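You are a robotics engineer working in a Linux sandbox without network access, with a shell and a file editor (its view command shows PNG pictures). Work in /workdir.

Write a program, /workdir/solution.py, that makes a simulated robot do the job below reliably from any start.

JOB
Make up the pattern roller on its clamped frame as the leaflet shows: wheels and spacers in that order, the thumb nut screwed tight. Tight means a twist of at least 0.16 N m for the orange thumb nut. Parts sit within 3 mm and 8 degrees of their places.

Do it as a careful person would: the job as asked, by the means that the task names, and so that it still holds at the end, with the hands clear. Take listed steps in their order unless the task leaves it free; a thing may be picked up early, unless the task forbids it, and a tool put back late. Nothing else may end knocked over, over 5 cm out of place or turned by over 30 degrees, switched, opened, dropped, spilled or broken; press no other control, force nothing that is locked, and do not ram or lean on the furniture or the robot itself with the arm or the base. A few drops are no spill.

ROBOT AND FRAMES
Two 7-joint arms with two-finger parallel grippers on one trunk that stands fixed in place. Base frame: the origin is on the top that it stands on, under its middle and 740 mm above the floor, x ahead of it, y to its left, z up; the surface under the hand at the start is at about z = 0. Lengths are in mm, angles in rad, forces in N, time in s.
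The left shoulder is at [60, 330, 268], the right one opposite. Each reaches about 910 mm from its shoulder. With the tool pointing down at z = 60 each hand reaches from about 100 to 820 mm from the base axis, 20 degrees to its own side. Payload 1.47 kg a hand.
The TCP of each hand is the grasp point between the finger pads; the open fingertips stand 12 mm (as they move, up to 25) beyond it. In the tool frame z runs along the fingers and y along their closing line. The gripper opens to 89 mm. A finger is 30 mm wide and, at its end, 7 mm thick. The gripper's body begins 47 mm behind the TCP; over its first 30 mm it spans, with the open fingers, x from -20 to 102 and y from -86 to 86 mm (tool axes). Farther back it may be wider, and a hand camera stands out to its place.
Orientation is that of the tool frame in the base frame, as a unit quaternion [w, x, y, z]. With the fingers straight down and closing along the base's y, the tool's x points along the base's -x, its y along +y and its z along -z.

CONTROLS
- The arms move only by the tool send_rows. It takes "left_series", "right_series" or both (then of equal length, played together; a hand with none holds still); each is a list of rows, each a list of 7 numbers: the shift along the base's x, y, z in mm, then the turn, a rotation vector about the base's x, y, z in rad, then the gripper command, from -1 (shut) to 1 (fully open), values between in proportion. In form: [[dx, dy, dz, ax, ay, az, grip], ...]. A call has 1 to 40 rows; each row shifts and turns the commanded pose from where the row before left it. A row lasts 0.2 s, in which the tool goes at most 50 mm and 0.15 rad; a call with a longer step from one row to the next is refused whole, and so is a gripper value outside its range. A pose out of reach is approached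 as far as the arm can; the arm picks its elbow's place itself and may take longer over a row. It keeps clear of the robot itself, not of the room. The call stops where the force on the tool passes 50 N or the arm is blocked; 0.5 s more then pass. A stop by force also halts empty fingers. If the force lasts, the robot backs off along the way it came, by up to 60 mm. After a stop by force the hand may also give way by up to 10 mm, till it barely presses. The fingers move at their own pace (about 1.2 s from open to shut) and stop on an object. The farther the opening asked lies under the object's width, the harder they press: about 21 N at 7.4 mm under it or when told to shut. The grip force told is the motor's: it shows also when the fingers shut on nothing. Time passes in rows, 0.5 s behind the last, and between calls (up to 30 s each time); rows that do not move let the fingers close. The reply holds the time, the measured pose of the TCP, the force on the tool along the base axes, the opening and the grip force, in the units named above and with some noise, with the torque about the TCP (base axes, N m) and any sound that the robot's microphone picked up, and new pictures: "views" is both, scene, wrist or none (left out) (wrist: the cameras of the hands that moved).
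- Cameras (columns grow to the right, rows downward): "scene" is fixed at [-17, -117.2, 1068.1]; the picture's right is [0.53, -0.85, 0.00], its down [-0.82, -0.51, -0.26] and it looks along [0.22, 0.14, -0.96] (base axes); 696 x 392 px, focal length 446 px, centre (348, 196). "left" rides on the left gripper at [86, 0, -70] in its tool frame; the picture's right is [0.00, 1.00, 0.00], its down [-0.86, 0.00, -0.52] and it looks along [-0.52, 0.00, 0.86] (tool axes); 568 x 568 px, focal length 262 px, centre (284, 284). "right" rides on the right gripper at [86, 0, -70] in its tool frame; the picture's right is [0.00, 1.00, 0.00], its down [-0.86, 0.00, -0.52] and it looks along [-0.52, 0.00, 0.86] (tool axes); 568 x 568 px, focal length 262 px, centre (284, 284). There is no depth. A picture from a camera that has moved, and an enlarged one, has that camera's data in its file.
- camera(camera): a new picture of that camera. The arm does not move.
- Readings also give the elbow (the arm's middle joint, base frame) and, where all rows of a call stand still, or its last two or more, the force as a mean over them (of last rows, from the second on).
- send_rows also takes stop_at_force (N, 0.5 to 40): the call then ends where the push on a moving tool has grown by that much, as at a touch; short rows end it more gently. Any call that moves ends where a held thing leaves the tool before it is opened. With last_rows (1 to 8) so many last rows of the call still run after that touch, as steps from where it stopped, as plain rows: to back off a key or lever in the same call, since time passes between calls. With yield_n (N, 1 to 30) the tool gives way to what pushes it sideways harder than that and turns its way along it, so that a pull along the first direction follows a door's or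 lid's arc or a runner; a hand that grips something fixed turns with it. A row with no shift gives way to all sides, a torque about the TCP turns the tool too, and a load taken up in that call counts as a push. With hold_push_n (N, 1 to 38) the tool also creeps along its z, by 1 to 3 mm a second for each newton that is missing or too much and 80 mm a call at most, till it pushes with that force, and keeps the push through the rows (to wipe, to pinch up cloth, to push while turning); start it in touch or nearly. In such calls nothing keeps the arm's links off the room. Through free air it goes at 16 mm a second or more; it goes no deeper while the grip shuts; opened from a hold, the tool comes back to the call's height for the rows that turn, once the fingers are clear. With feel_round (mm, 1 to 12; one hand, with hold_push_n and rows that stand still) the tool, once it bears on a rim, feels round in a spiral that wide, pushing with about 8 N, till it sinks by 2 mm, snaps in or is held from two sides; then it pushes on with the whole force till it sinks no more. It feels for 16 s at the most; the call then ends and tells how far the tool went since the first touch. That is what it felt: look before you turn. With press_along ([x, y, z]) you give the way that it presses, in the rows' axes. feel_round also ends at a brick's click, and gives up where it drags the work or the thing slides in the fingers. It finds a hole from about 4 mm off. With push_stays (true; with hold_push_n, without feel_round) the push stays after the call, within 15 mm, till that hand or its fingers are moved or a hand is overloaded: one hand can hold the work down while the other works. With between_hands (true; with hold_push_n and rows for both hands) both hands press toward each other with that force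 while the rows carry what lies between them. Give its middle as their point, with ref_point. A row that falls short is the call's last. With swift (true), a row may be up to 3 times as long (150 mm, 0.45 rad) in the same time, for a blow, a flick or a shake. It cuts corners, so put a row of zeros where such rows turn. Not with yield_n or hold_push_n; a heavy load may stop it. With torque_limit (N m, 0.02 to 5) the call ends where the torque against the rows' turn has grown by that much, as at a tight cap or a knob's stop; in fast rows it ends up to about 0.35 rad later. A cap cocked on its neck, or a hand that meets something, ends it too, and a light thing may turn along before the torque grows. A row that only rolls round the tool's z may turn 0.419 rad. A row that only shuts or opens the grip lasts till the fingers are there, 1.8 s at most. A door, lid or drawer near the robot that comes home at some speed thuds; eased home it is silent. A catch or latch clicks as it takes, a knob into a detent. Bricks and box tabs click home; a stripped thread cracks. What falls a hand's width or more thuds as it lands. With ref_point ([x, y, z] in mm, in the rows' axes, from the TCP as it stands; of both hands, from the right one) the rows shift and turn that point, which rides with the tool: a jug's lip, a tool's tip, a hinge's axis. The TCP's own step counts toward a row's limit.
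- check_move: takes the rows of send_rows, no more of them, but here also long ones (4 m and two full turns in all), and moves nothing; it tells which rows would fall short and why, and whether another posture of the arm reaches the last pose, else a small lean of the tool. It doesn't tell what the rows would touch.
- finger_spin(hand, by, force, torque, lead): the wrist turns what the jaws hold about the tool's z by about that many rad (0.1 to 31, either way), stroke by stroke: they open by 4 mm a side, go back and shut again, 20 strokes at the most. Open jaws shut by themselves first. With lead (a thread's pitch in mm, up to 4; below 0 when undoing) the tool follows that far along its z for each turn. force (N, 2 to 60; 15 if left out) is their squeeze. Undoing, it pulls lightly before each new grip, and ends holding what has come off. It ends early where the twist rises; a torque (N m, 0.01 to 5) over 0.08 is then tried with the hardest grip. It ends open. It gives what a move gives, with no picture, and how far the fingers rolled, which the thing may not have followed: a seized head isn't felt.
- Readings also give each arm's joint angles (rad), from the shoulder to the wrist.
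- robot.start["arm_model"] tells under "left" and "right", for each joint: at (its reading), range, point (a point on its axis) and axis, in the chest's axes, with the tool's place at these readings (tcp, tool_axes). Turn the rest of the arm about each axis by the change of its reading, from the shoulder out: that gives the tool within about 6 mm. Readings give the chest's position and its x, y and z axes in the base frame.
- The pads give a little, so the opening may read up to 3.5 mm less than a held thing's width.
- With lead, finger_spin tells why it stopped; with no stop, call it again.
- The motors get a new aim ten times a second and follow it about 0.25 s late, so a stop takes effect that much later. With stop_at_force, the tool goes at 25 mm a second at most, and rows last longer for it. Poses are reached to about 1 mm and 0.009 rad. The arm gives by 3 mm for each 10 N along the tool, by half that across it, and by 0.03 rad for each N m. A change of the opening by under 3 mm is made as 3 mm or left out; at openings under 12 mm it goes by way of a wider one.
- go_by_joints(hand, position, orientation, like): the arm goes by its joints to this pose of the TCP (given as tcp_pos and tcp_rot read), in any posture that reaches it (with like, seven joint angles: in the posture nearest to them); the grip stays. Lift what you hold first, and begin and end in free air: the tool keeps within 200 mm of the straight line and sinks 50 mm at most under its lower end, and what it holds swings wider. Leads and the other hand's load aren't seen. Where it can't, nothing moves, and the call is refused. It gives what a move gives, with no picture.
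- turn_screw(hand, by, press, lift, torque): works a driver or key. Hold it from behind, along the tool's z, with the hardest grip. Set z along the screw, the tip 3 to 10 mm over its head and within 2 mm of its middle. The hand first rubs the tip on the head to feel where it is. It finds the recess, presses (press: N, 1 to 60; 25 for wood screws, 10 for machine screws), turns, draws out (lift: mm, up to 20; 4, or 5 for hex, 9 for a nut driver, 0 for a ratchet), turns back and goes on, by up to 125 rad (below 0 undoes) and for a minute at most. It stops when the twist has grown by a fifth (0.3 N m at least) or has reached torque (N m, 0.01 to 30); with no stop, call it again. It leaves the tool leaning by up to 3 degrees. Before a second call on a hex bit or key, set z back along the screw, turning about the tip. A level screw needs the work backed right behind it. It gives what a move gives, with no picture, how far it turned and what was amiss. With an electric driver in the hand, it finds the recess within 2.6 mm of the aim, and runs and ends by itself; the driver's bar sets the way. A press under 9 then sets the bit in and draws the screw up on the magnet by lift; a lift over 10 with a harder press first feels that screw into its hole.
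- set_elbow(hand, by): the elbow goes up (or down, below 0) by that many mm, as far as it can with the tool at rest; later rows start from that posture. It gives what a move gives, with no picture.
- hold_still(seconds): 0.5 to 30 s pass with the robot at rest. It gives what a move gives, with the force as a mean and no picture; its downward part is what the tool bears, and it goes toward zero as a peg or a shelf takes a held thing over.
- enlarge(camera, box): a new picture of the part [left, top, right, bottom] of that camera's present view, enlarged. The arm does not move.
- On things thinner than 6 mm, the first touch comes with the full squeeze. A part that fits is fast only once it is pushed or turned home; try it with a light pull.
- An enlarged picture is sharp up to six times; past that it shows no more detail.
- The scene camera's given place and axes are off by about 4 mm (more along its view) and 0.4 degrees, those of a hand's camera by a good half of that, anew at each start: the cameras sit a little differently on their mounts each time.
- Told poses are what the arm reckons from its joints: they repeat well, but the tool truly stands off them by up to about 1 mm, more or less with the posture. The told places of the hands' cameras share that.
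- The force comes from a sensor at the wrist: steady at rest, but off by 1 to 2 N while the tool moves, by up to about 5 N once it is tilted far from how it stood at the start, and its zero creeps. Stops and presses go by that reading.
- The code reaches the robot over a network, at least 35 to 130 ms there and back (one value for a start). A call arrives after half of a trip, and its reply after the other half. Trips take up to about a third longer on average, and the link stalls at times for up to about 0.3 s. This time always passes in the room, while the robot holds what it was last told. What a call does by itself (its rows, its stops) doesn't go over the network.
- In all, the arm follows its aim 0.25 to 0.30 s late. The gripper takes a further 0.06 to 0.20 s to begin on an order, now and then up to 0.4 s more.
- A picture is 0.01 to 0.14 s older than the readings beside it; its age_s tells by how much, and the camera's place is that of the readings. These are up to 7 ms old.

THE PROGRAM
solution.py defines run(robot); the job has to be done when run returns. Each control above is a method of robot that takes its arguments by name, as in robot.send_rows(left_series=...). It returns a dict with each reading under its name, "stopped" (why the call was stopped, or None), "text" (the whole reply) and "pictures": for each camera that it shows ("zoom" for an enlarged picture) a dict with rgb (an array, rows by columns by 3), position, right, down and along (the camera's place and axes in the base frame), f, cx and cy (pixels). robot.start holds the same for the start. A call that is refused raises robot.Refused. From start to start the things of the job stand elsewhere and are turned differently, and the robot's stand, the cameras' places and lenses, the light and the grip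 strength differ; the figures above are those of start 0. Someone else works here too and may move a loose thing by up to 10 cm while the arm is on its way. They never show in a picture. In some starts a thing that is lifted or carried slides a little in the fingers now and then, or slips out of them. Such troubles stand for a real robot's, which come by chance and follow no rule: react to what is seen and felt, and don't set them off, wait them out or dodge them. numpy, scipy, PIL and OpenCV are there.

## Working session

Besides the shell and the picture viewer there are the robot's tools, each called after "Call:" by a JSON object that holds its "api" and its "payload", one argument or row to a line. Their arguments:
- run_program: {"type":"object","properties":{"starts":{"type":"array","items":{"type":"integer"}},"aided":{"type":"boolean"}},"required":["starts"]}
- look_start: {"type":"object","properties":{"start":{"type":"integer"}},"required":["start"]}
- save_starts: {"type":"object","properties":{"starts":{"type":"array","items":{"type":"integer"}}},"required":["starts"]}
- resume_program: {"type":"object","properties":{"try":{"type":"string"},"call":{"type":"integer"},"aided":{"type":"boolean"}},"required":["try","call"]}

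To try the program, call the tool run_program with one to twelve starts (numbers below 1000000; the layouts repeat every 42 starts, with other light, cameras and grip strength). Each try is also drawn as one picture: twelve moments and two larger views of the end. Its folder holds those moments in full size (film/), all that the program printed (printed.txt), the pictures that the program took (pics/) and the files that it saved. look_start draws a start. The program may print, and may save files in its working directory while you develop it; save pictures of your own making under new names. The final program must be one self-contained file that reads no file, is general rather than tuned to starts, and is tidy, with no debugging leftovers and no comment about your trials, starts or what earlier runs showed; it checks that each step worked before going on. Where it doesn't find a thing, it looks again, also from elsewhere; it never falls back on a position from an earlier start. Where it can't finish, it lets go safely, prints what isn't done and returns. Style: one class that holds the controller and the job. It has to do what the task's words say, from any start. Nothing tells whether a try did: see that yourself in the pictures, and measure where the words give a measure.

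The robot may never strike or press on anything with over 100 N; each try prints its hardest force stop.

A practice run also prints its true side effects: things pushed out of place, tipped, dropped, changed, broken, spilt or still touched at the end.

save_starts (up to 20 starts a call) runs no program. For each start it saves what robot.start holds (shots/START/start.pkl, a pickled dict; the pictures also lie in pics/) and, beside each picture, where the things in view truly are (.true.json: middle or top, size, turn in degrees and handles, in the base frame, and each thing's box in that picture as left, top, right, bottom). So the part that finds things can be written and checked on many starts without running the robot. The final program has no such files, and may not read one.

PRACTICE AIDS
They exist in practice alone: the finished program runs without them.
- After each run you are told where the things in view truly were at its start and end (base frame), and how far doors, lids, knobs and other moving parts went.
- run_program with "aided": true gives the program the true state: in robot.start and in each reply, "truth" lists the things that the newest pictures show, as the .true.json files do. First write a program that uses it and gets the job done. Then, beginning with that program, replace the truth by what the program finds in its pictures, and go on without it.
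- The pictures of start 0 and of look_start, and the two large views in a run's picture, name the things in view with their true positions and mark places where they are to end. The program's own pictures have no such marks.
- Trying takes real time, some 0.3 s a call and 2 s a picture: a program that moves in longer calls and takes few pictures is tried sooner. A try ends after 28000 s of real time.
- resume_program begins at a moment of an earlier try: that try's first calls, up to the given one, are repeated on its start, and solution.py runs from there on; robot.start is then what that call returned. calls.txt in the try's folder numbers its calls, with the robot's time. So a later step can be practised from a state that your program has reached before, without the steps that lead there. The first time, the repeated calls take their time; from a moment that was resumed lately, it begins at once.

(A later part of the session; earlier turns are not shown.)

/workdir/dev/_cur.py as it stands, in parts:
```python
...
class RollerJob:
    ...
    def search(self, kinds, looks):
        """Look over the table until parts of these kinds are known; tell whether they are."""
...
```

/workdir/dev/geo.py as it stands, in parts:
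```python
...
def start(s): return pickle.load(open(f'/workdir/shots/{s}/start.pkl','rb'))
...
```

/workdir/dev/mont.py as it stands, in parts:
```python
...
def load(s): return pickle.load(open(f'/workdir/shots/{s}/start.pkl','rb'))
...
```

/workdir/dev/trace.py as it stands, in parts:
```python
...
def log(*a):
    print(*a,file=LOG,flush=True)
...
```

Call:
{"api": "run_program", "payload": {
  "starts": [1025,1026,1067,1068,1109,1110],
  "aided": true
}}

```text
start 1025: the program ran to its end; ended at 763 s after 391 calls; force stops 0; side effects: none; picture: runs/039_start1025/film.png
truly, at the start (base frame, mm): green leaf wheel middle [102.0, 499.0, 10.0], turned -13.0 degrees; black spacer middle [199.0, 353.0, 6.0], turned -34.0 degrees; red star wheel middle [157.0, -249.0, 10.0], turned -57.0 degrees; black spacer middle [305.0, 394.0, 6.0], turned 158.0 degrees; blue stripe wheel middle [285.0, 208.0, 10.0], turned 51.0 degrees; black spacer middle [335.0, -150.0, 6.0], turned 27.0 degrees; yellow dot wheel middle [148.0, 208.0, 10.0], turned 77.0 degrees; orange thumb nut middle [105.0, 7.0, 8.0], turned 166.0 degrees; leaflet middle [561.0, 85.0, 133.0], turned -100.0 degrees
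truly, at the end (base frame, mm): green leaf wheel middle [215.0, 130.0, 41.0], turned 102.0 degrees; black spacer middle [215.0, 130.0, 57.0], turned -22.0 degrees; red star wheel middle [215.0, 130.0, 73.0], turned -131.0 degrees; black spacer middle [215.0, 130.0, 121.0], turned 82.0 degrees; blue stripe wheel middle [215.0, 130.0, 105.0], turned 63.0 degrees; black spacer middle [215.0, 130.0, 89.0], turned 69.0 degrees; yellow dot wheel middle [215.0, 130.0, 137.0], turned 39.0 degrees; orange thumb nut middle [215.0, 130.0, 157.0], turned 33.0 degrees
The nut took a twist of 0.30 N m.
Done: the axle holds green, spacer, red, spacer, blue, spacer, yellow and the tight nut.

start 1026: the program ran to its end; ended at 782 s after 351 calls; force stops 0; side effects: none; picture: runs/039_start1026/film.png
truly, at the start (base frame, mm): green leaf wheel middle [189.0, -105.0, 10.0], turned 149.0 degrees; black spacer middle [-106.0, -106.0, 6.0], turned 14.0 degrees; red star wheel middle [394.0, -413.0, 10.0], turned 90.0 degrees; black spacer middle [284.0, -301.0, 6.0], turned 8.0 degrees; blue stripe wheel middle [12.0, -168.0, 10.0], turned -154.0 degrees; black spacer middle [551.0, -396.0, 6.0], turned 169.0 degrees; yellow dot wheel middle [184.0, 154.0, 10.0], turned 79.0 degrees; orange thumb nut middle [602.0, -272.0, 8.0], turned 177.0 degrees; leaflet middle [486.0, 19.0, 133.0], turned -40.0 degrees
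truly, at the end (base frame, mm): green leaf wheel middle [272.0, -180.0, 41.0], turned -99.0 degrees; black spacer middle [272.0, -180.0, 121.0], turned -162.0 degrees; red star wheel middle [272.0, -181.0, 73.0], turned -157.0 degrees; blue stripe wheel middle [272.0, -180.0, 105.0], turned -118.0 degrees; black spacer middle [272.0, -181.0, 89.0], turned -154.0 degrees; yellow dot wheel middle [272.0, -180.0, 137.0], turned 94.0 degrees; orange thumb nut middle [272.0, -180.0, 157.0], turned -148.0 degrees
Trouble: the spacer part slipped out of the fingers.
The nut took a twist of 0.22 N m.
Done: the axle holds green, spacer, red, spacer, blue, spacer, yellow and the tight nut.

start 1067: the program ran to its end; ended at 717 s after 356 calls; force stops 0; side effects: none; picture: runs/039_start1067/film.png
truly, at the start (base frame, mm): green leaf wheel middle [102.0, 499.0, 10.0], turned -13.0 degrees; black spacer middle [199.0, 353.0, 6.0], turned -34.0 degrees; red star wheel middle [157.0, -249.0, 10.0], turned -57.0 degrees; black spacer middle [305.0, 394.0, 6.0], turned 158.0 degrees; blue stripe wheel middle [285.0, 208.0, 10.0], turned 51.0 degrees; black spacer middle [335.0, -150.0, 6.0], turned 27.0 degrees; yellow dot wheel middle [148.0, 208.0, 10.0], turned 77.0 degrees; orange thumb nut middle [105.0, 7.0, 8.0], turned 166.0 degrees; leaflet middle [561.0, 85.0, 133.0], turned -100.0 degrees
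truly, at the end (base frame, mm): green leaf wheel middle [215.0, 130.0, 41.0], turned 92.0 degrees; red star wheel middle [215.0, 130.0, 73.0], turned -143.0 degrees; blue stripe wheel middle [215.0, 130.0, 105.0], turned 59.0 degrees; yellow dot wheel middle [215.0, 130.0, 137.0], turned 20.0 degrees; orange thumb nut middle [215.0, 130.0, 157.0], turned 153.0 degrees
The nut took a twist of 0.28 N m.
Done: the axle holds green, spacer, red, spacer, blue, spacer, yellow and the tight nut.

start 1068: the program ran to its end; ended at 688 s after 322 calls; force stops 0; side effects: none; picture: runs/039_start1068/film.png
truly, at the start (base frame, mm): green leaf wheel middle [189.0, -105.0, 10.0], turned 149.0 degrees; black spacer middle [-106.0, -106.0, 6.0], turned 14.0 degrees; red star wheel middle [394.0, -413.0, 10.0], turned 90.0 degrees; black spacer middle [284.0, -301.0, 6.0], turned 8.0 degrees; blue stripe wheel middle [12.0, -168.0, 10.0], turned -154.0 degrees; black spacer middle [551.0, -396.0, 6.0], turned 169.0 degrees; yellow dot wheel middle [184.0, 154.0, 10.0], turned 79.0 degrees; orange thumb nut middle [602.0, -272.0, 8.0], turned 177.0 degrees; leaflet middle [486.0, 19.0, 133.0], turned -40.0 degrees
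truly, at the end (base frame, mm): green leaf wheel middle [272.0, -180.0, 41.0], turned -108.0 degrees; black spacer middle [272.0, -180.0, 121.0], turned -91.0 degrees; red star wheel middle [272.0, -180.0, 73.0], turned -155.0 degrees; black spacer middle [272.0, -180.0, 57.0], turned 76.0 degrees; blue stripe wheel middle [272.0, -180.0, 105.0], turned -133.0 degrees; black spacer middle [272.0, -180.0, 89.0], turned -95.0 degrees; yellow dot wheel middle [272.0, -181.0, 137.0], turned 42.0 degrees; orange thumb nut middle [272.0, -180.0, 157.0], turned -168.0 degrees
Trouble: the spacer part slipped out of the fingers.
The nut took a twist of 0.30 N m.
Done: the axle holds green, spacer, red, spacer, blue, spacer, yellow and the tight nut.

start 1109: the program ran to its end; ended at 737 s after 368 calls; force stops 0; side effects: none; picture: runs/039_start1109/film.png
truly, at the start (base frame, mm): green leaf wheel middle [102.0, 499.0, 10.0], turned -13.0 degrees; black spacer middle [199.0, 353.0, 6.0], turned -34.0 degrees; red star wheel middle [157.0, -249.0, 10.0], turned -57.0 degrees; black spacer middle [305.0, 394.0, 6.0], turned 158.0 degrees; blue stripe wheel middle [285.0, 208.0, 10.0], turned 51.0 degrees; black spacer middle [335.0, -150.0, 6.0], turned 27.0 degrees; yellow dot wheel middle [148.0, 208.0, 10.0], turned 77.0 degrees; orange thumb nut middle [105.0, 7.0, 8.0], turned 166.0 degrees; leaflet middle [561.0, 85.0, 133.0], turned -100.0 degrees
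truly, at the end (base frame, mm): green leaf wheel middle [215.0, 130.0, 41.0], turned 93.0 degrees; red star wheel middle [215.0, 130.0, 73.0], turned -139.0 degrees; blue stripe wheel middle [215.0, 130.0, 105.0], turned 104.0 degrees; black spacer middle [215.0, 130.0, 121.0], turned 65.0 degrees; yellow dot wheel middle [215.0, 130.0, 137.0], turned 24.0 degrees; orange thumb nut middle [215.0, 130.0, 157.0], turned -12.0 degrees
The nut took a twist of 0.23 N m.
Done: the axle holds green, spacer, red, spacer, blue, spacer, yellow and the tight nut.

start 1110: the program ran to its end; ended at 562 s after 277 calls; force stops 0; side effects: none; picture: runs/039_start1110/film.png
truly, at the start (base frame, mm): green leaf wheel middle [189.0, -105.0, 10.0], turned 149.0 degrees; black spacer middle [-106.0, -106.0, 6.0], turned 14.0 degrees; red star wheel middle [394.0, -413.0, 10.0], turned 90.0 degrees; black spacer middle [284.0, -301.0, 6.0], turned 8.0 degrees; blue stripe wheel middle [12.0, -168.0, 10.0], turned -154.0 degrees; black spacer middle [551.0, -396.0, 6.0], turned 169.0 degrees; yellow dot wheel middle [184.0, 154.0, 10.0], turned 79.0 degrees; orange thumb nut middle [602.0, -272.0, 8.0], turned 177.0 degrees; leaflet middle [486.0, 19.0, 133.0], turned -40.0 degrees
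truly, at the end (base frame, mm): green leaf wheel middle [272.0, -180.0, 41.0], turned -125.0 degrees; black spacer middle [272.0, -180.0, 121.0], turned -24.0 degrees; red star wheel middle [272.0, -181.0, 73.0], turned -156.0 degrees; black spacer middle [272.0, -180.0, 57.0], turned 51.0 degrees; blue stripe wheel middle [272.0, -180.0, 105.0], turned -102.0 degrees; black spacer middle [273.0, -180.0, 89.0], turned -146.0 degrees; yellow dot wheel middle [272.0, -181.0, 137.0], turned 42.0 degrees; orange thumb nut middle [272.0, -180.0, 157.0], turned -148.0 degrees
The nut took a twist of 0.28 N m.
Done: the axle holds green, spacer, red, spacer, blue, spacer, yellow and the tight nut.
```

```bash
cd /workdir && cp dev/final_candidate.py solution.py && python3 - <<'E'
import numpy as np
def T(f): return np.array([float(l.split()[1]) for l in open(f)])
a,b=T('runs/033_start1025/calls.txt'),T('runs/036_start1025/calls.txt');print(len(a),len(b),a[-3:],b[-1])
n=min(len(a),len(b));d=np.diff(a[:n],prepend=0)-np.diff(b[:n],prepend=0)
print([(i+1,round(x,1)) for i,x in enumerate(d) if abs(x)>0.25])
E
python3 dev/sm.py 039 | cut -c1-200; python3 - <<'E'
import cv2,numpy as np
d='/workdir/runs/033_start1025/'
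import glob
print(sorted(glob.glob(d+'film/*')))
ims=[cv2.resize(cv2.imread(d+'pics/'+f+'.png'),(480,480)) for f in ('209_right','210_zoom','337_left')]
cv2.imwrite('/tmp/m.png',np.hstack(ims))
E
```

```text
389 389 [797.5 799.5 800.7] 794.4
[(237, np.float64(0.7)), (241, np.float64(0.8)), (261, np.float64(-0.8)), (264, np.float64(-0.8)), (269, np.float64(0.7)), (272, np.float64(0.8)), (275, np.float64(1.3)), (276, np.float64(-0.4)), (316, np.float64(0.6)), (341, np.float64(0.5)), (342, np.float64(0.8)), (343, np.float64(0.7)), (348, np.float64(0.7)), (352, np.float64(0.8)), (364, np.float64(-0.8)), (377, np.float64(-0.3)), (387, np.float64(0.6))]
===== 039_start1025
208 ## pick [] False 0.5s
211 ## pick [] False 0.1s
calls 391 failed routes 2
===== 039_start1026
197 197 358.6 go_by_joints r {} 0.13 -> [-131.2 -113.4 116.2] F [0.0, 0.1, -0.2] Tz 0.01 w 0.0 18.8 {'stopped': 'stopped (right hand): the held thing left the tool; the commanded pose is now the measu
197 ## slip_on RAISED RuntimeError('the spacer part slipped out of the fingers')
204 ## find_part ['spacer'] (([ 270.42, -181.04, 123.6 ]), ([0., 0., 1.]), 0.24, 'guess', ([ 271.81, -180.53, 121. ]), [([-111.0, -116.0, 12.0], 90), ([272.0, -181.0, 57.0], 0)]) 0.4s
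206 ## find_part ['spacer'] (([ 272.5 , -181.73, 121.57]), ([0., 0., 1.]), 0.23, 'guess', ([ 271.81, -180.53, 121. ]), [([-111.0, -116.0, 12.0], 90), ([272.0, -181.0, 57.0], 0)]) 0.4s
209 ## find_part ['spacer'] (([ 272.57, -180.07, 128.01]), ([0., 0., 1.]), 0.21, 'guess', ([ 271.81, -180.53, 121. ]), [([-111.0, -116.0, 12.0], 90), ([272.0, -181.0, 57.0], 0)]) 0.4s
209 ## height_on_axle ['right', 'spacer'] None 2.8s
222 ## find_part ['spacer'] (([-107.9, -115.8, 6. ]), ([0., 0., 1.]), 0.26, 'guess', ([-109.16, -118.38, 6. ]), [([-111.0, -116.0, 12.0], 90), ([272.0, -181.0, 57.0], 0), ([272.0, -181.0, 89.0], 0)]) 
222 ## pick [] False 8.2s
calls 351 failed routes 2
===== 039_start1067
calls 356 failed routes 2
===== 039_start1068
60 60 82.0 send_rows l {g: 15.0} [-0.07 0.03 64.92 -0. ] -> [ 284.1 -301.8 92.9] F [-0.1, 0.0, -0.4] Tz 0.0 w 0.0 15.1 { row 13 (left hand): the held thing left the tool; the commanded pose is now the
60 ## pick RAISED RuntimeError('the spacer part slipped out of the fingers')
65 ## find_part ['spacer'] (([ 271.17, -180.31, 61.04]), ([0., 0., 1.]), 0.21, 'guess', ([ 272.16, -180.65, 57. ]), [([-106.0, -106.0, 6.0], 0), ([303.0, -301.0, 6.0], 0), ([551.0, -396.0, 6.0], 0)]) 
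67 ## find_part ['spacer'] (([ 271.58, -181.29, 60.52]), ([0., 0., 1.]), 0.21, 'guess', ([ 272.16, -180.65, 57. ]), [([-106.0, -106.0, 6.0], 0), ([303.0, -301.0, 6.0], 0), ([551.0, -396.0, 6.0], 0)]) 
70 ## find_part ['spacer'] (([ 272.04, -179.04, 60.49]), ([0., 0., 1.]), 0.24, 'guess', ([ 272.16, -180.65, 57. ]), [([-106.0, -106.0, 6.0], 0), ([303.0, -301.0, 6.0], 0), ([551.0, -396.0, 6.0], 0)]) 
70 ## height_on_axle ['left', 'spacer'] None 1.2s
162 ## find_part ['spacer'] (([69.58, -3.57, 6. ]), ([0., 0., 1.]), 0.11, 'guess', ([ 55.49, -10.5 , 6. ]), [([-106.0, -106.0, 6.0], 0), ([272.0, -180.0, 57.0], 0), ([551.0, -396.0, 6.0], 0)]) 0.3s
162 ## pick [] False 8.6s
292 292 491.6 send_rows r {'hold_push_n': 7, 'feel_round': 5, 'press_along': [0, 0, -1]} [0. 0. 0. 0.] -> [ 271.5 -180.1 184.8] F [8.6, 0.9, 1.1] Tz 0.0 w 30.4 27.8 {'the right tool went since the fir
293 293 493.8 send_rows r {'torque_limit': 0.12, 'ref_point': [0.18334949238953868, 0.15296406366081783, -29.35705157051703]} [ 0. 0. -0.2 -1. ] -> [ 272. -180.2 184.8] F [10.3, -0.3, 1.1] Tz 0.02 w 3
calls 322 failed routes 2
===== 039_start1109
218 ## pick [] False 0.5s
221 ## pick [] False 0.1s
calls 368 failed routes 2
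===== 039_start1110
calls 277 failed routes 0
['/workdir/runs/033_start1025/film/00_0s.png', '/workdir/runs/033_start1025/film/01_16s.png', '/workdir/runs/033_start1025/film/02_54s.png', '/workdir/runs/033_start1025/film/03_76s.png', '/workdir/runs/033_start1025/film/04_100s.png', '/workdir/runs/033_start1025/film/05_157s.png', '/workdir/runs/033_start1025/film/06_207s.png', '/workdir/runs/033_start1025/film/07_296s.png', '/workdir/runs/033_start1025/film/08_384s.png', '/workdir/runs/033_start1025/film/09_476s.png', '/workdir/runs/033_start1025/film/10_760s.png', '/workdir/runs/033_start1025/film/11_801s.png']
```

View /tmp/m.png

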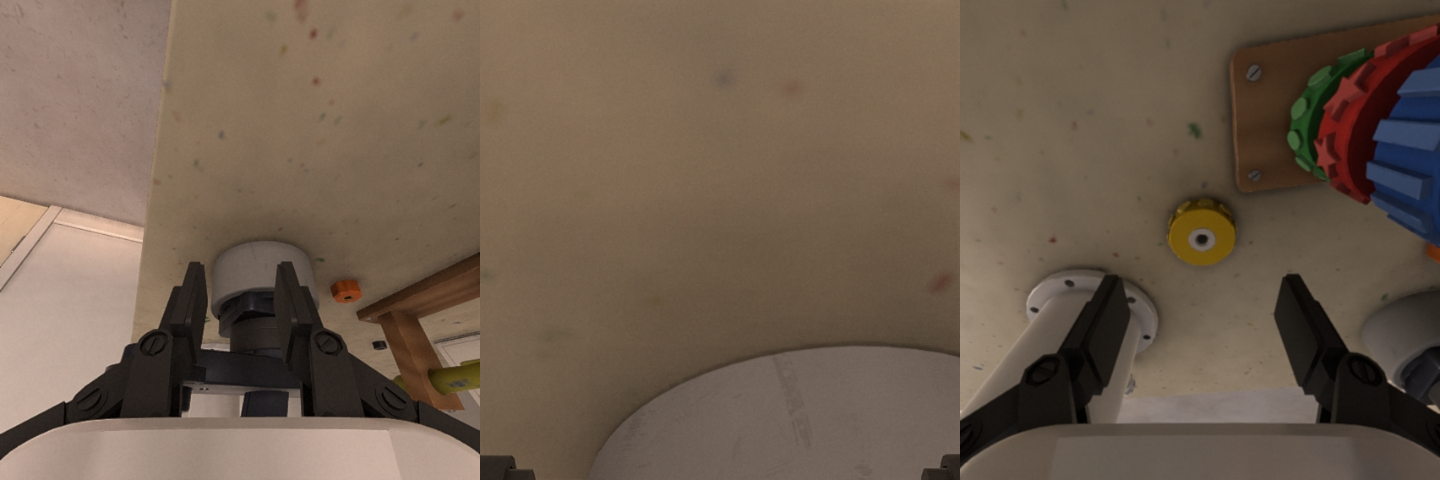

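```bash
cd /workdir && cat > solution.py <<'E'
def run(robot):
    print([(k, v) for k, v in robot.start.items() if "stop" in k or k.endswith(("tcp_pos", "_force", "angles"))])
E
```

```text
(no output)
```

Call:
{"api": "resume_program", "payload": {
  "try": "033_start1025",
  "call": 179
}}

```text
start 1025: the program ran to its end; ended at 296 s after 0 calls; force stops 0; side effects: none; picture: runs/040_start1025/film.png
truly, at the start (base frame, mm): green leaf wheel middle [102.0, 499.0, 10.0], turned -13.0 degrees; black spacer middle [199.0, 353.0, 6.0], turned -34.0 degrees; red star wheel middle [157.0, -249.0, 10.0], turned -57.0 degrees; black spacer middle [305.0, 394.0, 6.0], turned 158.0 degrees; blue stripe wheel middle [285.0, 208.0, 10.0], turned 51.0 degrees; black spacer middle [335.0, -150.0, 6.0], turned 27.0 degrees; yellow dot wheel middle [148.0, 208.0, 10.0], turned 77.0 degrees; orange thumb nut middle [105.0, 7.0, 8.0], turned 166.0 degrees; leaflet middle [561.0, 85.0, 133.0], turned -100.0 degrees
truly, at the end (base frame, mm): green leaf wheel middle [215.0, 130.0, 41.0], turned 100.0 degrees; black spacer middle [215.0, 130.0, 57.0], turned -12.0 degrees; red star wheel middle [215.0, 130.0, 73.0], turned -79.0 degrees; black spacer middle [305.0, 394.0, 6.0], turned 158.0 degrees; blue stripe wheel middle [285.0, 208.0, 10.0], turned 51.0 degrees; black spacer middle [335.0, -150.0, 6.0], turned 27.0 degrees; yellow dot wheel middle [148.0, 208.0, 10.0], turned 77.0 degrees; orange thumb nut middle [105.0, 7.0, 8.0], turned 166.0 degrees
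[('stopped', None), ('left_tcp_pos', [323.2, 382.4, 629.6]), ('left_force', [0.1, 0.5, 0.5]), ('left_grip_force', 0.1), ('left_joint angles', [-0.185, -0.201, -0.007, 0.953, -0.003, 2.3, 0.003]), ('right_tcp_pos', [-25.4, 80.3, 116.9]), ('right_force', [0.1, -0.1, 0.3]), ('right_grip_force', 0.1), ('right_joint angles', [0.646, 0.686, 1.323, 2.018, -0.63, 1.381, 0.562])]
```

Call:
{"api": "resume_program", "payload": {
  "try": "033_start1025",
  "call": 173
}}

```text
start 1025: the program ran to its end; ended at 279 s after 0 calls; force stops 0; side effects: none; picture: runs/041_start1025/film.png
truly, at the start (base frame, mm): green leaf wheel middle [102.0, 499.0, 10.0], turned -13.0 degrees; black spacer middle [199.0, 353.0, 6.0], turned -34.0 degrees; red star wheel middle [157.0, -249.0, 10.0], turned -57.0 degrees; black spacer middle [305.0, 394.0, 6.0], turned 158.0 degrees; blue stripe wheel middle [285.0, 208.0, 10.0], turned 51.0 degrees; black spacer middle [335.0, -150.0, 6.0], turned 27.0 degrees; yellow dot wheel middle [148.0, 208.0, 10.0], turned 77.0 degrees; orange thumb nut middle [105.0, 7.0, 8.0], turned 166.0 degrees; leaflet middle [561.0, 85.0, 133.0], turned -100.0 degrees
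truly, at the end (base frame, mm): green leaf wheel middle [215.0, 130.0, 41.0], turned 100.0 degrees; black spacer middle [215.0, 130.0, 57.0], turned -12.0 degrees; red star wheel middle [215.0, 130.0, 73.0], turned -79.0 degrees; black spacer middle [305.0, 394.0, 6.0], turned 158.0 degrees; blue stripe wheel middle [285.0, 208.0, 10.0], turned 51.0 degrees; black spacer middle [335.0, -150.0, 6.0], turned 27.0 degrees; yellow dot wheel middle [148.0, 208.0, 10.0], turned 77.0 degrees; orange thumb nut middle [105.0, 7.0, 8.0], turned 166.0 degrees; leaflet middle [561.0, 85.0, 133.0], turned -100.0 degrees
[('stopped', None), ('left_tcp_pos', [323.3, 382.4, 629.6]), ('left_force', [0.1, 0.4, 0.6]), ('left_grip_force', 0.1), ('left_joint angles', [-0.185, -0.201, -0.007, 0.951, -0.003, 2.3, 0.005]), ('right_tcp_pos', [119.0, 104.8, 101.7]), ('right_force', [-0.3, 0.7, -0.2]), ('right_grip_force', 0.1), ('right_joint angles', [1.038, 0.286, 0.632, 2.143, -0.686, 1.119, -0.084])]
```

```bash
cd /workdir && cat solution.py | head -5 && ls runs | tail -4 && python3 - <<'E'
import glob,numpy as np,collections
# how long the opening after a let-down takes, over all logged runs
import re
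c=collections.Counter()
for f in glob.glob('/workdir/runs/03[09]_*/log.txt')+glob.glob('/workdir/runs/02[78]_*/log.txt'):
    L=open(f).read().split('\n')
    for i,l in enumerate(L):
        if l.startswith('## slip_on') and 'True' in l and 'send_rows' in L[i+1] and 'send_rows' in L[i+2]:
            a,b=L[i+1].split(),L[i+2].split()
            d=round(float(b[1])-float(a[1]),1);c[d]+=1
            if d<1.0: print(f.split('/')[-2],re.sub(' +',' ',L[i+1])[:170],'\n   ',re.sub(' +',' ',L[i+2])[:200])
print(sorted(c.items()))
E
```

```text
def run(robot):
    print([(k, v) for k, v in robot.start.items() if "stop" in k or k.endswith(("tcp_pos", "_force", "angles"))])
039_start1109
039_start1110
040_start1025
041_start1025
[(1.1, 15), (1.2, 139), (1.3, 38), (1.4, 33), (1.5, 17), (1.6, 25), (1.7, 12), (1.8, 4), (1.9, 4), (2.0, 2), (2.1, 3), (2.3, 1), (2.4, 1)]
```

```bash
cd /workdir && python3 - <<'E'
import glob,numpy as np,re
R=[]
for f in glob.glob('/workdir/runs/03[029]_*/log.txt')+glob.glob('/workdir/runs/02[789]_*/log.txt'):
    L=open(f).read().split('\n');kind=None
    for i,l in enumerate(L):
        m=re.match(r"== checkpoint \d+ add \('(\w+)'",l)
        if m: kind=m.group(1)
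        if l.startswith('## slip_on') and 'True' in l and 'send_rows' in L[i+1] and 'send_rows' in L[i+2] and kind!='nut':
            g=lambda s:(np.array(eval(re.search(r' F (\[[^\]]*\])',s).group(1))),np.array(re.search(r'-> \[([^\]]*)\]',s).group(1).split(),float),float(re.search(r' w ([\d.]+)',s).group(1)))
            a,b=g(L[i+1]),g(L[i+2])
            R.append((np.linalg.norm(a[0]),kind,a[0],a[1][2],b[0],b[1][2],'stopped' in L[i+1],f.split('/')[-2],L[i+1].split()[0]))
R.sort(key=lambda r:-r[0])
for r in R[:8]: print(r)
print(len(R),np.percentile([r[0] for r in R],(50,90,99)))
print([ (r[3],r[6]) for r in R if r[1]=='spacer' and r[3]>135][:40])
E
python3 - <<'E'
import cv2,numpy as np
d='/workdir/runs/033_start1025/'
ims=[cv2.resize(cv2.imread(d+'pics/'+f+'.png'),(480,480)) for f in ('303_zoom','310_zoom','321_zoom')]
cv2.imwrite('/tmp/m.png',np.hstack(ims))
E
```

```text
(np.float64(7.503332592921628), 'spacer', array([0.2, 0.1, 7.5]), np.float64(115.2), array([ 0. , -0.1,  0.8]), np.float64(115.2), False, '028_start219', '106')
(np.float64(6.833008122342604), 'spacer', array([0.3, 3.6, 5.8]), np.float64(143.5), array([-0.3,  0.3,  0. ]), np.float64(143.5), False, '028_start218', '199')
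(np.float64(6.640783086353596), 'yellow', array([-3.5, -0.7,  5.6]), np.float64(152.1), array([-0.1,  0.6, -0.2]), np.float64(152.1), False, '032_start1014', '316')
(np.float64(6.513063795173513), 'yellow', array([-1.9,  2. ,  5.9]), np.float64(153.3), array([-0.1, -0.1,  0. ]), np.float64(153.3), False, '039_start1067', '284')
(np.float64(6.344288770224761), 'spacer', array([-1.2, -2. ,  5.9]), np.float64(142.3), array([0.1, 0.1, 0.2]), np.float64(142.4), False, '027_start120', '248')
(np.float64(6.313477647065839), 'yellow', array([-2.7, -1.1,  5.6]), np.float64(152.0), array([-0.3, -0.4,  0.2]), np.float64(151.9), False, '029_start228', '294')
(np.float64(6.024118192731613), 'yellow', array([-1.8,  1.3,  5.6]), np.float64(151.6), array([-0.1,  0.2,  0.6]), np.float64(151.6), False, '039_start1025', '321')
(np.float64(5.989156868875618), 'green', array([ 3.5, -2.9, -3.9]), np.float64(126.2), array([ 0. ,  0.2, -0.1]), np.float64(125.8), True, '029_start224', '76')
364 [0.94866866 4.58090521 6.40673553]
[(np.float64(143.5), False), (np.float64(142.3), False), (np.float64(141.5), False), (np.float64(142.0), False), (np.float64(142.6), False), (np.float64(141.8), False), (np.float64(142.7), False), (np.float64(141.7), False), (np.float64(141.5), False), (np.float64(142.2), False), (np.float64(142.9), False), (np.float64(142.2), False), (np.float64(142.1), False), (np.float64(142.2), False), (np.float64(142.8), False), (np.float64(142.3), False), (np.float64(142.0), False), (np.float64(141.7), False), (np.float64(142.3), False), (np.float64(141.9), False), (np.float64(142.9), False), (np.float64(142.2), False), (np.float64(142.0), False), (np.float64(142.4), False), (np.float64(142.3), False), (np.float64(142.3), False), (np.float64(142.4), False), (np.float64(141.9), False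), (np.float64(142.8), False), (np.float64(142.6), False), (np.float64(142.3), False), (np.float64(142.8), False), (np.float64(142.7), False), (np.float64(141.7), False), (np.float64(141.6), False), (np.float64(141.6), False), (np.float64(141.5), False), (np.float64(142.8), False), (np.float64(141.8), False), (np.float64(142.1), False)]
```

View /tmp/m.png

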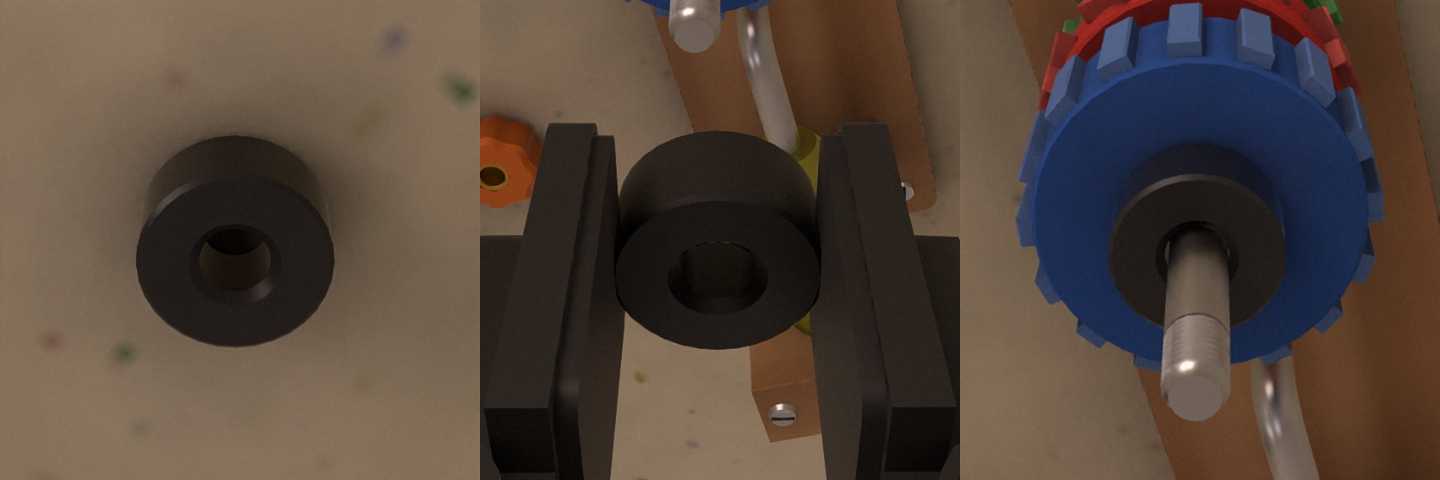

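Call:
{"api": "resume_program", "payload": {
  "try": "033_start1025",
  "call": 276
}}

```text
start 1025: the program ran to its end; ended at 453 s after 0 calls; force stops 0; side effects: none; picture: runs/042_start1025/film.png
truly, at the start (base frame, mm): green leaf wheel middle [102.0, 499.0, 10.0], turned -13.0 degrees; black spacer middle [199.0, 353.0, 6.0], turned -34.0 degrees; red star wheel middle [157.0, -249.0, 10.0], turned -57.0 degrees; black spacer middle [305.0, 394.0, 6.0], turned 158.0 degrees; blue stripe wheel middle [285.0, 208.0, 10.0], turned 51.0 degrees; black spacer middle [335.0, -150.0, 6.0], turned 27.0 degrees; yellow dot wheel middle [148.0, 208.0, 10.0], turned 77.0 degrees; orange thumb nut middle [105.0, 7.0, 8.0], turned 166.0 degrees; leaflet middle [561.0, 85.0, 133.0], turned -100.0 degrees
truly, at the end (base frame, mm): green leaf wheel middle [215.0, 130.0, 41.0], turned 100.0 degrees; black spacer middle [215.0, 130.0, 57.0], turned -12.0 degrees; red star wheel middle [215.0, 130.0, 73.0], turned -79.0 degrees; black spacer middle [215.0, 130.0, 89.0], turned -60.0 degrees; blue stripe wheel middle [215.0, 130.0, 105.0], turned 58.0 degrees; black spacer middle [215.0, 130.0, 121.0], turned 64.0 degrees; yellow dot wheel middle [148.0, 208.0, 10.0], turned 77.0 degrees; orange thumb nut middle [105.0, 7.0, 8.0], turned 166.0 degrees; leaflet middle [561.0, 85.0, 133.0], turned -100.0 degrees
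[('stopped', None), ('left_tcp_pos', [323.0, 383.6, 629.8]), ('left_force', [-0.3, 0.6, 0.8]), ('left_grip_force', 0.1), ('left_joint angles', [-0.187, -0.202, -0.009, 0.953, -0.003, 2.297, 0.003]), ('right_tcp_pos', [215.0, 130.2, 175.6]), ('right_force', [0.0, 0.2, -0.2]), ('right_grip_force', 0.1), ('right_joint angles', [1.044, 0.108, 0.209, 2.073, -0.03, 0.958, -0.038])]
```

```bash
cd /workdir && cat > solution.py <<'E'
import numpy as np
def run(robot):
    s = robot.start
    print(s["stopped"], s["right_tcp_pos"], s["right_force"], s["right_ft_torque"], s["right_gripper_width"])
    for _ in range(16):
        r = robot.send_rows(right_series=[[0, 0, -1.0, 0, 0, 0, -1.0]], stop_at_force=8)
        print(r["right_tcp_pos"], r["right_force"], r["right_ft_torque"], bool(r["stopped"]))
        if np.linalg.norm(r["right_force"]) > 12:
            break
E
```

```text
(no output)
```

Call:
{"api": "resume_program", "payload": {
  "try": "033_start1025",
  "call": 274
}}

```text
start 1025: the program ran to its end; ended at 463 s after 16 calls; force stops 0; side effects: roll spacer2 is still touched; picture: runs/043_start1025/film.png
truly, at the start (base frame, mm): green leaf wheel middle [102.0, 499.0, 10.0], turned -13.0 degrees; black spacer middle [199.0, 353.0, 6.0], turned -34.0 degrees; red star wheel middle [157.0, -249.0, 10.0], turned -57.0 degrees; black spacer middle [305.0, 394.0, 6.0], turned 158.0 degrees; blue stripe wheel middle [285.0, 208.0, 10.0], turned 51.0 degrees; black spacer middle [335.0, -150.0, 6.0], turned 27.0 degrees; yellow dot wheel middle [148.0, 208.0, 10.0], turned 77.0 degrees; orange thumb nut middle [105.0, 7.0, 8.0], turned 166.0 degrees; leaflet middle [561.0, 85.0, 133.0], turned -100.0 degrees
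truly, at the end (base frame, mm): green leaf wheel middle [215.0, 130.0, 41.0], turned 100.0 degrees; black spacer middle [215.0, 130.0, 57.0], turned -12.0 degrees; red star wheel middle [215.0, 130.0, 73.0], turned -79.0 degrees; black spacer middle [215.0, 130.0, 89.0], turned -60.0 degrees; blue stripe wheel middle [215.0, 130.0, 105.0], turned 58.0 degrees; black spacer middle [215.0, 130.0, 142.0], turned 64.0 degrees; yellow dot wheel middle [148.0, 208.0, 10.0], turned 77.0 degrees; orange thumb nut middle [105.0, 7.0, 8.0], turned 166.0 degrees; leaflet middle [561.0, 85.0, 133.0], turned -100.0 degrees
None [215.1, 130.4, 179.3] [-0.1, 0.2, -0.2] [-0.04, 0.0, 0.01] 23.6
[215.3, 130.3, 178.6] [0.0, 0.0, -0.1] [-0.04, 0.0, 0.01] False
[215.2, 130.2, 177.4] [0.1, 0.3, -0.1] [-0.04, 0.02, 0.0] False
[215.1, 130.4, 176.4] [0.1, 0.3, -0.2] [-0.06, 0.02, 0.01] False
[215.2, 130.3, 175.4] [0.0, 0.1, 0.6] [-0.05, 0.02, 0.01] False
[215.2, 130.3, 175.3] [-0.5, -0.6, 2.3] [-0.06, 0.0, 0.01] False
[215.1, 130.3, 175.2] [-0.8, -1.5, 4.2] [-0.1, 0.01, 0.01] False
[215.0, 130.2, 175.2] [-1.1, -2.6, 6.1] [-0.12, 0.03, 0.01] False
[215.0, 130.0, 170.8] [0.1, 0.1, -0.1] [-0.02, 0.03, 0.0] False
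[215.0, 130.0, 171.1] [0.1, 0.1, -0.2] [-0.04, 0.04, 0.0] False
[214.8, 130.2, 169.8] [0.0, 0.1, -0.2] [-0.03, 0.02, 0.01] False
[215.0, 130.1, 168.5] [0.0, 0.1, -0.1] [-0.02, 0.03, 0.0] False
[214.7, 130.2, 167.3] [0.1, 0.2, -0.2] [-0.03, 0.02, 0.01] False
[214.8, 130.0, 166.2] [0.3, 0.1, -0.2] [-0.02, 0.06, 0.0] False
[214.7, 130.1, 165.1] [0.3, 0.1, -0.4] [-0.01, 0.05, 0.0] False
[214.7, 130.1, 165.0] [0.3, 0.1, -0.2] [-0.02, 0.05, 0.0] False
[214.8, 130.2, 163.7] [0.2, 0.1, -0.2] [-0.01, 0.04, 0.0] False
```

```bash
cd /workdir && cat > solution.py <<'E'
import numpy as np
def run(robot):
    st = [robot.start]
    def glide(p, guard, **k):
        d = p - np.array(st[0]["right_tcp_pos"]); n = int(np.clip(np.ceil(np.linalg.norm(d) / 5), 1, 40)); t = st[0]["t"]
        st[0] = r = robot.send_rows(right_series=[[*(d / n).tolist(), 0, 0, 0, -1.0]] * n, stop_at_force=guard, **k)
        return f'{r["t"]-t:.1f}s {r["right_tcp_pos"]} {r["right_force"]} {(r["stopped"] or "")[:60]}'
    home = np.array(robot.start["right_tcp_pos"])
    for off in [(0, 0), (0, 0), (0, .4), (0, .8), (0, -.6), (.6, 0), (-.6, 0), (0, .2), (.4, .4), (-.4, .4)]:
        glide(home + (*off, 0), 8)
        print(off, glide(np.array([*st[0]["right_tcp_pos"][:2], 140.5]), 8))
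        glide(np.array([*st[0]["right_tcp_pos"][:2], home[2]]), 15)
E
```

```text
(no output)
```

Call:
{"api": "resume_program", "payload": {
  "try": "033_start1025",
  "call": 274
}}

```text
start 1025: the program ran to its end; ended at 491 s after 30 calls; force stops 0; side effects: roll spacer2 is still touched; picture: runs/044_start1025/film.png
truly, at the start (base frame, mm): green leaf wheel middle [102.0, 499.0, 10.0], turned -13.0 degrees; black spacer middle [199.0, 353.0, 6.0], turned -34.0 degrees; red star wheel middle [157.0, -249.0, 10.0], turned -57.0 degrees; black spacer middle [305.0, 394.0, 6.0], turned 158.0 degrees; blue stripe wheel middle [285.0, 208.0, 10.0], turned 51.0 degrees; black spacer middle [335.0, -150.0, 6.0], turned 27.0 degrees; yellow dot wheel middle [148.0, 208.0, 10.0], turned 77.0 degrees; orange thumb nut middle [105.0, 7.0, 8.0], turned 166.0 degrees; leaflet middle [561.0, 85.0, 133.0], turned -100.0 degrees
truly, at the end (base frame, mm): green leaf wheel middle [215.0, 130.0, 41.0], turned 100.0 degrees; black spacer middle [215.0, 130.0, 57.0], turned -12.0 degrees; red star wheel middle [215.0, 130.0, 73.0], turned -79.0 degrees; black spacer middle [215.0, 130.0, 89.0], turned -60.0 degrees; blue stripe wheel middle [215.0, 130.0, 105.0], turned 59.0 degrees; black spacer middle [215.0, 131.0, 159.0], turned 65.0 degrees; yellow dot wheel middle [148.0, 208.0, 10.0], turned 77.0 degrees; orange thumb nut middle [105.0, 7.0, 8.0], turned 166.0 degrees; leaflet middle [561.0, 85.0, 133.0], turned -100.0 degrees
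(0, 0) 1.3s [215.0, 130.2, 175.0] [0.0, 0.2, -0.3] stopped in row 3 (right hand): the force on the tool changed
(0, 0) 1.2s [215.3, 130.3, 175.2] [0.0, -0.1, 0.2] stopped in row 3 (right hand): the force on the tool changed
(0, 0.4) 2.5s [215.0, 130.3, 142.4] [-0.1, -0.6, 0.4] stopped in row 8 (right hand): the force on the tool changed
(0, 0.8) 1.2s [215.2, 130.6, 175.2] [-0.1, -2.5, 0.4] stopped in row 3 (right hand): the force on the tool changed
(0, -0.6) 2.6s [214.8, 130.6, 142.4] [-0.2, -1.4, 0.2] stopped in row 8 (right hand): the force on the tool changed
(0.6, 0) 1.2s [215.0, 130.7, 175.0] [-0.2, -0.9, -0.1] stopped in row 3 (right hand): the force on the tool changed
(-0.6, 0) 2.2s [215.1, 130.5, 142.0] [-1.0, -3.2, 5.8] 
(0, 0.2) 2.1s [215.0, 130.3, 142.0] [-0.9, -2.6, 3.9] 
(0.4, 0.4) 1.2s [215.2, 130.5, 174.9] [-0.5, -0.7, 0.1] stopped in row 3 (right hand): the force on the tool changed
(-0.4, 0.4) 2.4s [214.7, 130.6, 142.1] [0.1, -0.8, 0.4] stopped in row 8 (right hand): the force on the tool changed
```

```bash
cd /workdir && cat > solution.py <<'E'
def run(robot):
    print([v for k, v in robot.start.items() if k in ("stopped", "right_tcp_pos", "right_force", "left_tcp_pos", "left_force")])
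E
python3 - <<'E'
import json
print(json.load(open('/workdir/runs/033_start1025/pics/209_right.json')))
E
```

```text
{'position': [-98.2, 179.2, 127.7], 'right': [0.9241, 0.3823, -0.0002], 'down': [0.2459, -0.5938, 0.7661], 'along': [0.2928, -0.708, -0.6426], 'f': 261.8, 'cx': 284.0, 'cy': 284.0, 'age_s': 0.034}
```

Call:
{"api": "resume_program", "payload": {
  "try": "033_start1025",
  "call": 174
}}

```text
start 1025: the program ran to its end; ended at 279 s after 0 calls; force stops 0; side effects: none; picture: runs/045_start1025/film.png
truly, at the start (base frame, mm): green leaf wheel middle [102.0, 499.0, 10.0], turned -13.0 degrees; black spacer middle [199.0, 353.0, 6.0], turned -34.0 degrees; red star wheel middle [157.0, -249.0, 10.0], turned -57.0 degrees; black spacer middle [305.0, 394.0, 6.0], turned 158.0 degrees; blue stripe wheel middle [285.0, 208.0, 10.0], turned 51.0 degrees; black spacer middle [335.0, -150.0, 6.0], turned 27.0 degrees; yellow dot wheel middle [148.0, 208.0, 10.0], turned 77.0 degrees; orange thumb nut middle [105.0, 7.0, 8.0], turned 166.0 degrees; leaflet middle [561.0, 85.0, 133.0], turned -100.0 degrees
truly, at the end (base frame, mm): green leaf wheel middle [215.0, 130.0, 41.0], turned 100.0 degrees; black spacer middle [215.0, 130.0, 57.0], turned -12.0 degrees; red star wheel middle [215.0, 130.0, 73.0], turned -79.0 degrees; black spacer middle [305.0, 394.0, 6.0], turned 158.0 degrees; blue stripe wheel middle [285.0, 208.0, 10.0], turned 51.0 degrees; black spacer middle [335.0, -150.0, 6.0], turned 27.0 degrees; yellow dot wheel middle [148.0, 208.0, 10.0], turned 77.0 degrees; orange thumb nut middle [105.0, 7.0, 8.0], turned 166.0 degrees
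[None, [323.3, 382.3, 629.7], [0.1, 0.0, 0.3], [47.2, 98.2, 80.7], [-0.2, 0.3, -0.1]]
```

Call:
{"api": "resume_program", "payload": {
  "try": "033_start1025",
  "call": 175
}}

```text
start 1025: the program ran to its end; ended at 281 s after 0 calls; force stops 0; side effects: none; picture: runs/046_start1025/film.png
truly, at the start (base frame, mm): green leaf wheel middle [102.0, 499.0, 10.0], turned -13.0 degrees; black spacer middle [199.0, 353.0, 6.0], turned -34.0 degrees; red star wheel middle [157.0, -249.0, 10.0], turned -57.0 degrees; black spacer middle [305.0, 394.0, 6.0], turned 158.0 degrees; blue stripe wheel middle [285.0, 208.0, 10.0], turned 51.0 degrees; black spacer middle [335.0, -150.0, 6.0], turned 27.0 degrees; yellow dot wheel middle [148.0, 208.0, 10.0], turned 77.0 degrees; orange thumb nut middle [105.0, 7.0, 8.0], turned 166.0 degrees; leaflet middle [561.0, 85.0, 133.0], turned -100.0 degrees
truly, at the end (base frame, mm): green leaf wheel middle [215.0, 130.0, 41.0], turned 100.0 degrees; black spacer middle [215.0, 130.0, 57.0], turned -12.0 degrees; red star wheel middle [215.0, 130.0, 73.0], turned -79.0 degrees; black spacer middle [305.0, 394.0, 6.0], turned 158.0 degrees; blue stripe wheel middle [285.0, 208.0, 10.0], turned 51.0 degrees; black spacer middle [335.0, -150.0, 6.0], turned 27.0 degrees; yellow dot wheel middle [148.0, 208.0, 10.0], turned 77.0 degrees; orange thumb nut middle [105.0, 7.0, 8.0], turned 166.0 degrees
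[None, [323.3, 382.4, 629.6], [0.0, 0.4, 0.3], [7.5, 125.1, 84.8], [0.0, 0.0, -0.1]]
```

Call:
{"api": "resume_program", "payload": {
  "try": "033_start1025",
  "call": 180
}}

```text
start 1025: the program ran to its end; ended at 298 s after 0 calls; force stops 0; side effects: none; picture: runs/047_start1025/film.png
truly, at the start (base frame, mm): green leaf wheel middle [102.0, 499.0, 10.0], turned -13.0 degrees; black spacer middle [199.0, 353.0, 6.0], turned -34.0 degrees; red star wheel middle [157.0, -249.0, 10.0], turned -57.0 degrees; black spacer middle [305.0, 394.0, 6.0], turned 158.0 degrees; blue stripe wheel middle [285.0, 208.0, 10.0], turned 51.0 degrees; black spacer middle [335.0, -150.0, 6.0], turned 27.0 degrees; yellow dot wheel middle [148.0, 208.0, 10.0], turned 77.0 degrees; orange thumb nut middle [105.0, 7.0, 8.0], turned 166.0 degrees; leaflet middle [561.0, 85.0, 133.0], turned -100.0 degrees
truly, at the end (base frame, mm): green leaf wheel middle [215.0, 130.0, 41.0], turned 100.0 degrees; black spacer middle [215.0, 130.0, 57.0], turned -12.0 degrees; red star wheel middle [215.0, 130.0, 73.0], turned -79.0 degrees; black spacer middle [305.0, 394.0, 6.0], turned 158.0 degrees; blue stripe wheel middle [285.0, 208.0, 10.0], turned 51.0 degrees; black spacer middle [335.0, -150.0, 6.0], turned 27.0 degrees; yellow dot wheel middle [148.0, 208.0, 10.0], turned 77.0 degrees; orange thumb nut middle [105.0, 7.0, 8.0], turned 166.0 degrees
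[None, [323.3, 382.3, 629.6], [0.0, 0.4, 0.3], [64.0, 129.5, 103.9], [-0.2, 0.6, -0.1]]
```

Call:
{"api": "resume_program", "payload": {
  "try": "033_start1025",
  "call": 172
}}

```text
start 1025: the program ran to its end; ended at 277 s after 0 calls; force stops 0; side effects: none; picture: runs/048_start1025/film.png
truly, at the start (base frame, mm): green leaf wheel middle [102.0, 499.0, 10.0], turned -13.0 degrees; black spacer middle [199.0, 353.0, 6.0], turned -34.0 degrees; red star wheel middle [157.0, -249.0, 10.0], turned -57.0 degrees; black spacer middle [305.0, 394.0, 6.0], turned 158.0 degrees; blue stripe wheel middle [285.0, 208.0, 10.0], turned 51.0 degrees; black spacer middle [335.0, -150.0, 6.0], turned 27.0 degrees; yellow dot wheel middle [148.0, 208.0, 10.0], turned 77.0 degrees; orange thumb nut middle [105.0, 7.0, 8.0], turned 166.0 degrees; leaflet middle [561.0, 85.0, 133.0], turned -100.0 degrees
truly, at the end (base frame, mm): green leaf wheel middle [215.0, 130.0, 41.0], turned 100.0 degrees; black spacer middle [215.0, 130.0, 57.0], turned -12.0 degrees; red star wheel middle [215.0, 130.0, 73.0], turned -79.0 degrees; black spacer middle [305.0, 394.0, 6.0], turned 158.0 degrees; blue stripe wheel middle [285.0, 208.0, 10.0], turned 51.0 degrees; black spacer middle [335.0, -150.0, 6.0], turned 27.0 degrees; yellow dot wheel middle [148.0, 208.0, 10.0], turned 77.0 degrees; orange thumb nut middle [105.0, 7.0, 8.0], turned 166.0 degrees; leaflet middle [561.0, 85.0, 133.0], turned -100.0 degrees
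[None, [323.2, 382.5, 629.6], [0.0, 0.5, 0.5], [141.6, 27.9, 145.8], [-0.3, 0.5, 0.2]]
```

Call:
{"api": "resume_program", "payload": {
  "try": "033_start1025",
  "call": 181
}}

```text
start 1025: the program ran to its end; ended at 300 s after 0 calls; force stops 0; side effects: none; picture: runs/049_start1025/film.png
truly, at the start (base frame, mm): green leaf wheel middle [102.0, 499.0, 10.0], turned -13.0 degrees; black spacer middle [199.0, 353.0, 6.0], turned -34.0 degrees; red star wheel middle [157.0, -249.0, 10.0], turned -57.0 degrees; black spacer middle [305.0, 394.0, 6.0], turned 158.0 degrees; blue stripe wheel middle [285.0, 208.0, 10.0], turned 51.0 degrees; black spacer middle [335.0, -150.0, 6.0], turned 27.0 degrees; yellow dot wheel middle [148.0, 208.0, 10.0], turned 77.0 degrees; orange thumb nut middle [105.0, 7.0, 8.0], turned 166.0 degrees; leaflet middle [561.0, 85.0, 133.0], turned -100.0 degrees
truly, at the end (base frame, mm): green leaf wheel middle [215.0, 130.0, 41.0], turned 100.0 degrees; black spacer middle [215.0, 130.0, 57.0], turned -12.0 degrees; red star wheel middle [215.0, 130.0, 73.0], turned -79.0 degrees; black spacer middle [305.0, 394.0, 6.0], turned 158.0 degrees; blue stripe wheel middle [285.0, 208.0, 10.0], turned 51.0 degrees; black spacer middle [335.0, -150.0, 6.0], turned 27.0 degrees; yellow dot wheel middle [148.0, 208.0, 10.0], turned 77.0 degrees; orange thumb nut middle [105.0, 7.0, 8.0], turned 166.0 degrees; leaflet middle [561.0, 85.0, 133.0], turned -100.0 degrees
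[None, [323.3, 382.3, 629.6], [0.1, 0.6, 0.4], [150.3, 40.9, 153.9], [-0.1, 0.9, 0.1]]
```

```bash
cd /workdir && cat > solution.py <<'E'
import numpy as np
def run(robot):
    st = [robot.start]
    def send(rows, **k):
        t = st[0]["t"]; st[0] = r = robot.send_rows(right_series=rows, **k)
        return f'{r["t"]-t:.1f}s {r["right_tcp_pos"]} {r["right_force"]} w {r["right_gripper_width"]} {(r["stopped"] or "")[:90]}'
    def glide(p, guard):
        d = p - np.array(st[0]["right_tcp_pos"]); n = int(np.clip(np.ceil(np.linalg.norm(d) / 5), 1, 40))
        return send([[*(d / n).tolist(), 0, 0, 0, -1.0]] * n, stop_at_force=guard)
    home = np.array(robot.start["right_tcp_pos"])
    for off in [(0, .4), (0, -.6), (-.4, .4), (0, .2), (-.6, 0), (0, 0)]:
        glide(home + (*off, 0), 8)
        print(off, glide(np.array([*st[0]["right_tcp_pos"][:2], 140.5]), 8))
        if st[0]["right_tcp_pos"][2] < 150:
            print("   open", send([[0, 0, 0, 0, 0, 0, 2 * 44 / 89 - 1]]))
            send([[0, 0, 0, 0, 0, 0, -1.0]])
        glide(np.array([*st[0]["right_tcp_pos"][:2], home[2]]), 15)
E
```

```text
(no output)
```

Call:
{"api": "resume_program", "payload": {
  "try": "033_start1025",
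  "call": 274
}}

```text
start 1025: the program ran to its end; ended at 478 s after 22 calls; force stops 0; side effects: roll spacer2 is still touched; picture: runs/050_start1025/film.png
truly, at the start (base frame, mm): green leaf wheel middle [102.0, 499.0, 10.0], turned -13.0 degrees; black spacer middle [199.0, 353.0, 6.0], turned -34.0 degrees; red star wheel middle [157.0, -249.0, 10.0], turned -57.0 degrees; black spacer middle [305.0, 394.0, 6.0], turned 158.0 degrees; blue stripe wheel middle [285.0, 208.0, 10.0], turned 51.0 degrees; black spacer middle [335.0, -150.0, 6.0], turned 27.0 degrees; yellow dot wheel middle [148.0, 208.0, 10.0], turned 77.0 degrees; orange thumb nut middle [105.0, 7.0, 8.0], turned 166.0 degrees; leaflet middle [561.0, 85.0, 133.0], turned -100.0 degrees
truly, at the end (base frame, mm): green leaf wheel middle [215.0, 130.0, 41.0], turned 100.0 degrees; black spacer middle [215.0, 130.0, 57.0], turned -12.0 degrees; red star wheel middle [215.0, 130.0, 73.0], turned -79.0 degrees; black spacer middle [215.0, 130.0, 89.0], turned -60.0 degrees; blue stripe wheel middle [215.0, 130.0, 105.0], turned 59.0 degrees; black spacer middle [215.0, 131.0, 158.0], turned 67.0 degrees; yellow dot wheel middle [148.0, 208.0, 10.0], turned 77.0 degrees; orange thumb nut middle [105.0, 7.0, 8.0], turned 166.0 degrees; leaflet middle [561.0, 85.0, 133.0], turned -100.0 degrees
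(0, 0.4) 1.3s [214.9, 130.2, 175.0] [0.0, 0.2, -0.3] w 23.6 stopped in row 3 (right hand): the force on the tool changed by as much as was asked; the 
(0, -0.6) 2.2s [214.8, 130.1, 142.3] [-0.5, -1.9, 4.0] w 23.6 
   open 1.6s [214.8, 130.1, 142.2] [0.3, 0.3, -0.2] w 44.0 
(-0.4, 0.4) 1.1s [215.0, 130.6, 175.5] [0.2, -0.6, 0.1] w 23.6 stopped in row 3 (right hand): the force on the tool changed by as much as was asked; the 
(0, 0.2) 1.2s [214.8, 130.5, 175.5] [0.3, -0.5, -0.2] w 23.6 stopped in row 3 (right hand): the force on the tool changed by as much as was asked; the 
(-0.6, 0) 2.5s [214.6, 130.3, 142.5] [0.6, -1.0, 0.3] w 23.6 stopped in row 8 (right hand): the force on the tool changed by as much as was asked; the 
   open 1.1s [214.1, 131.0, 142.3] [-0.1, 0.3, 0.0] w 44.0 
(0, 0) 1.2s [215.2, 131.1, 175.3] [-0.1, -0.2, 0.0] w 23.6 stopped in row 3 (right hand): the force on the tool changed by as much as was asked; the
```

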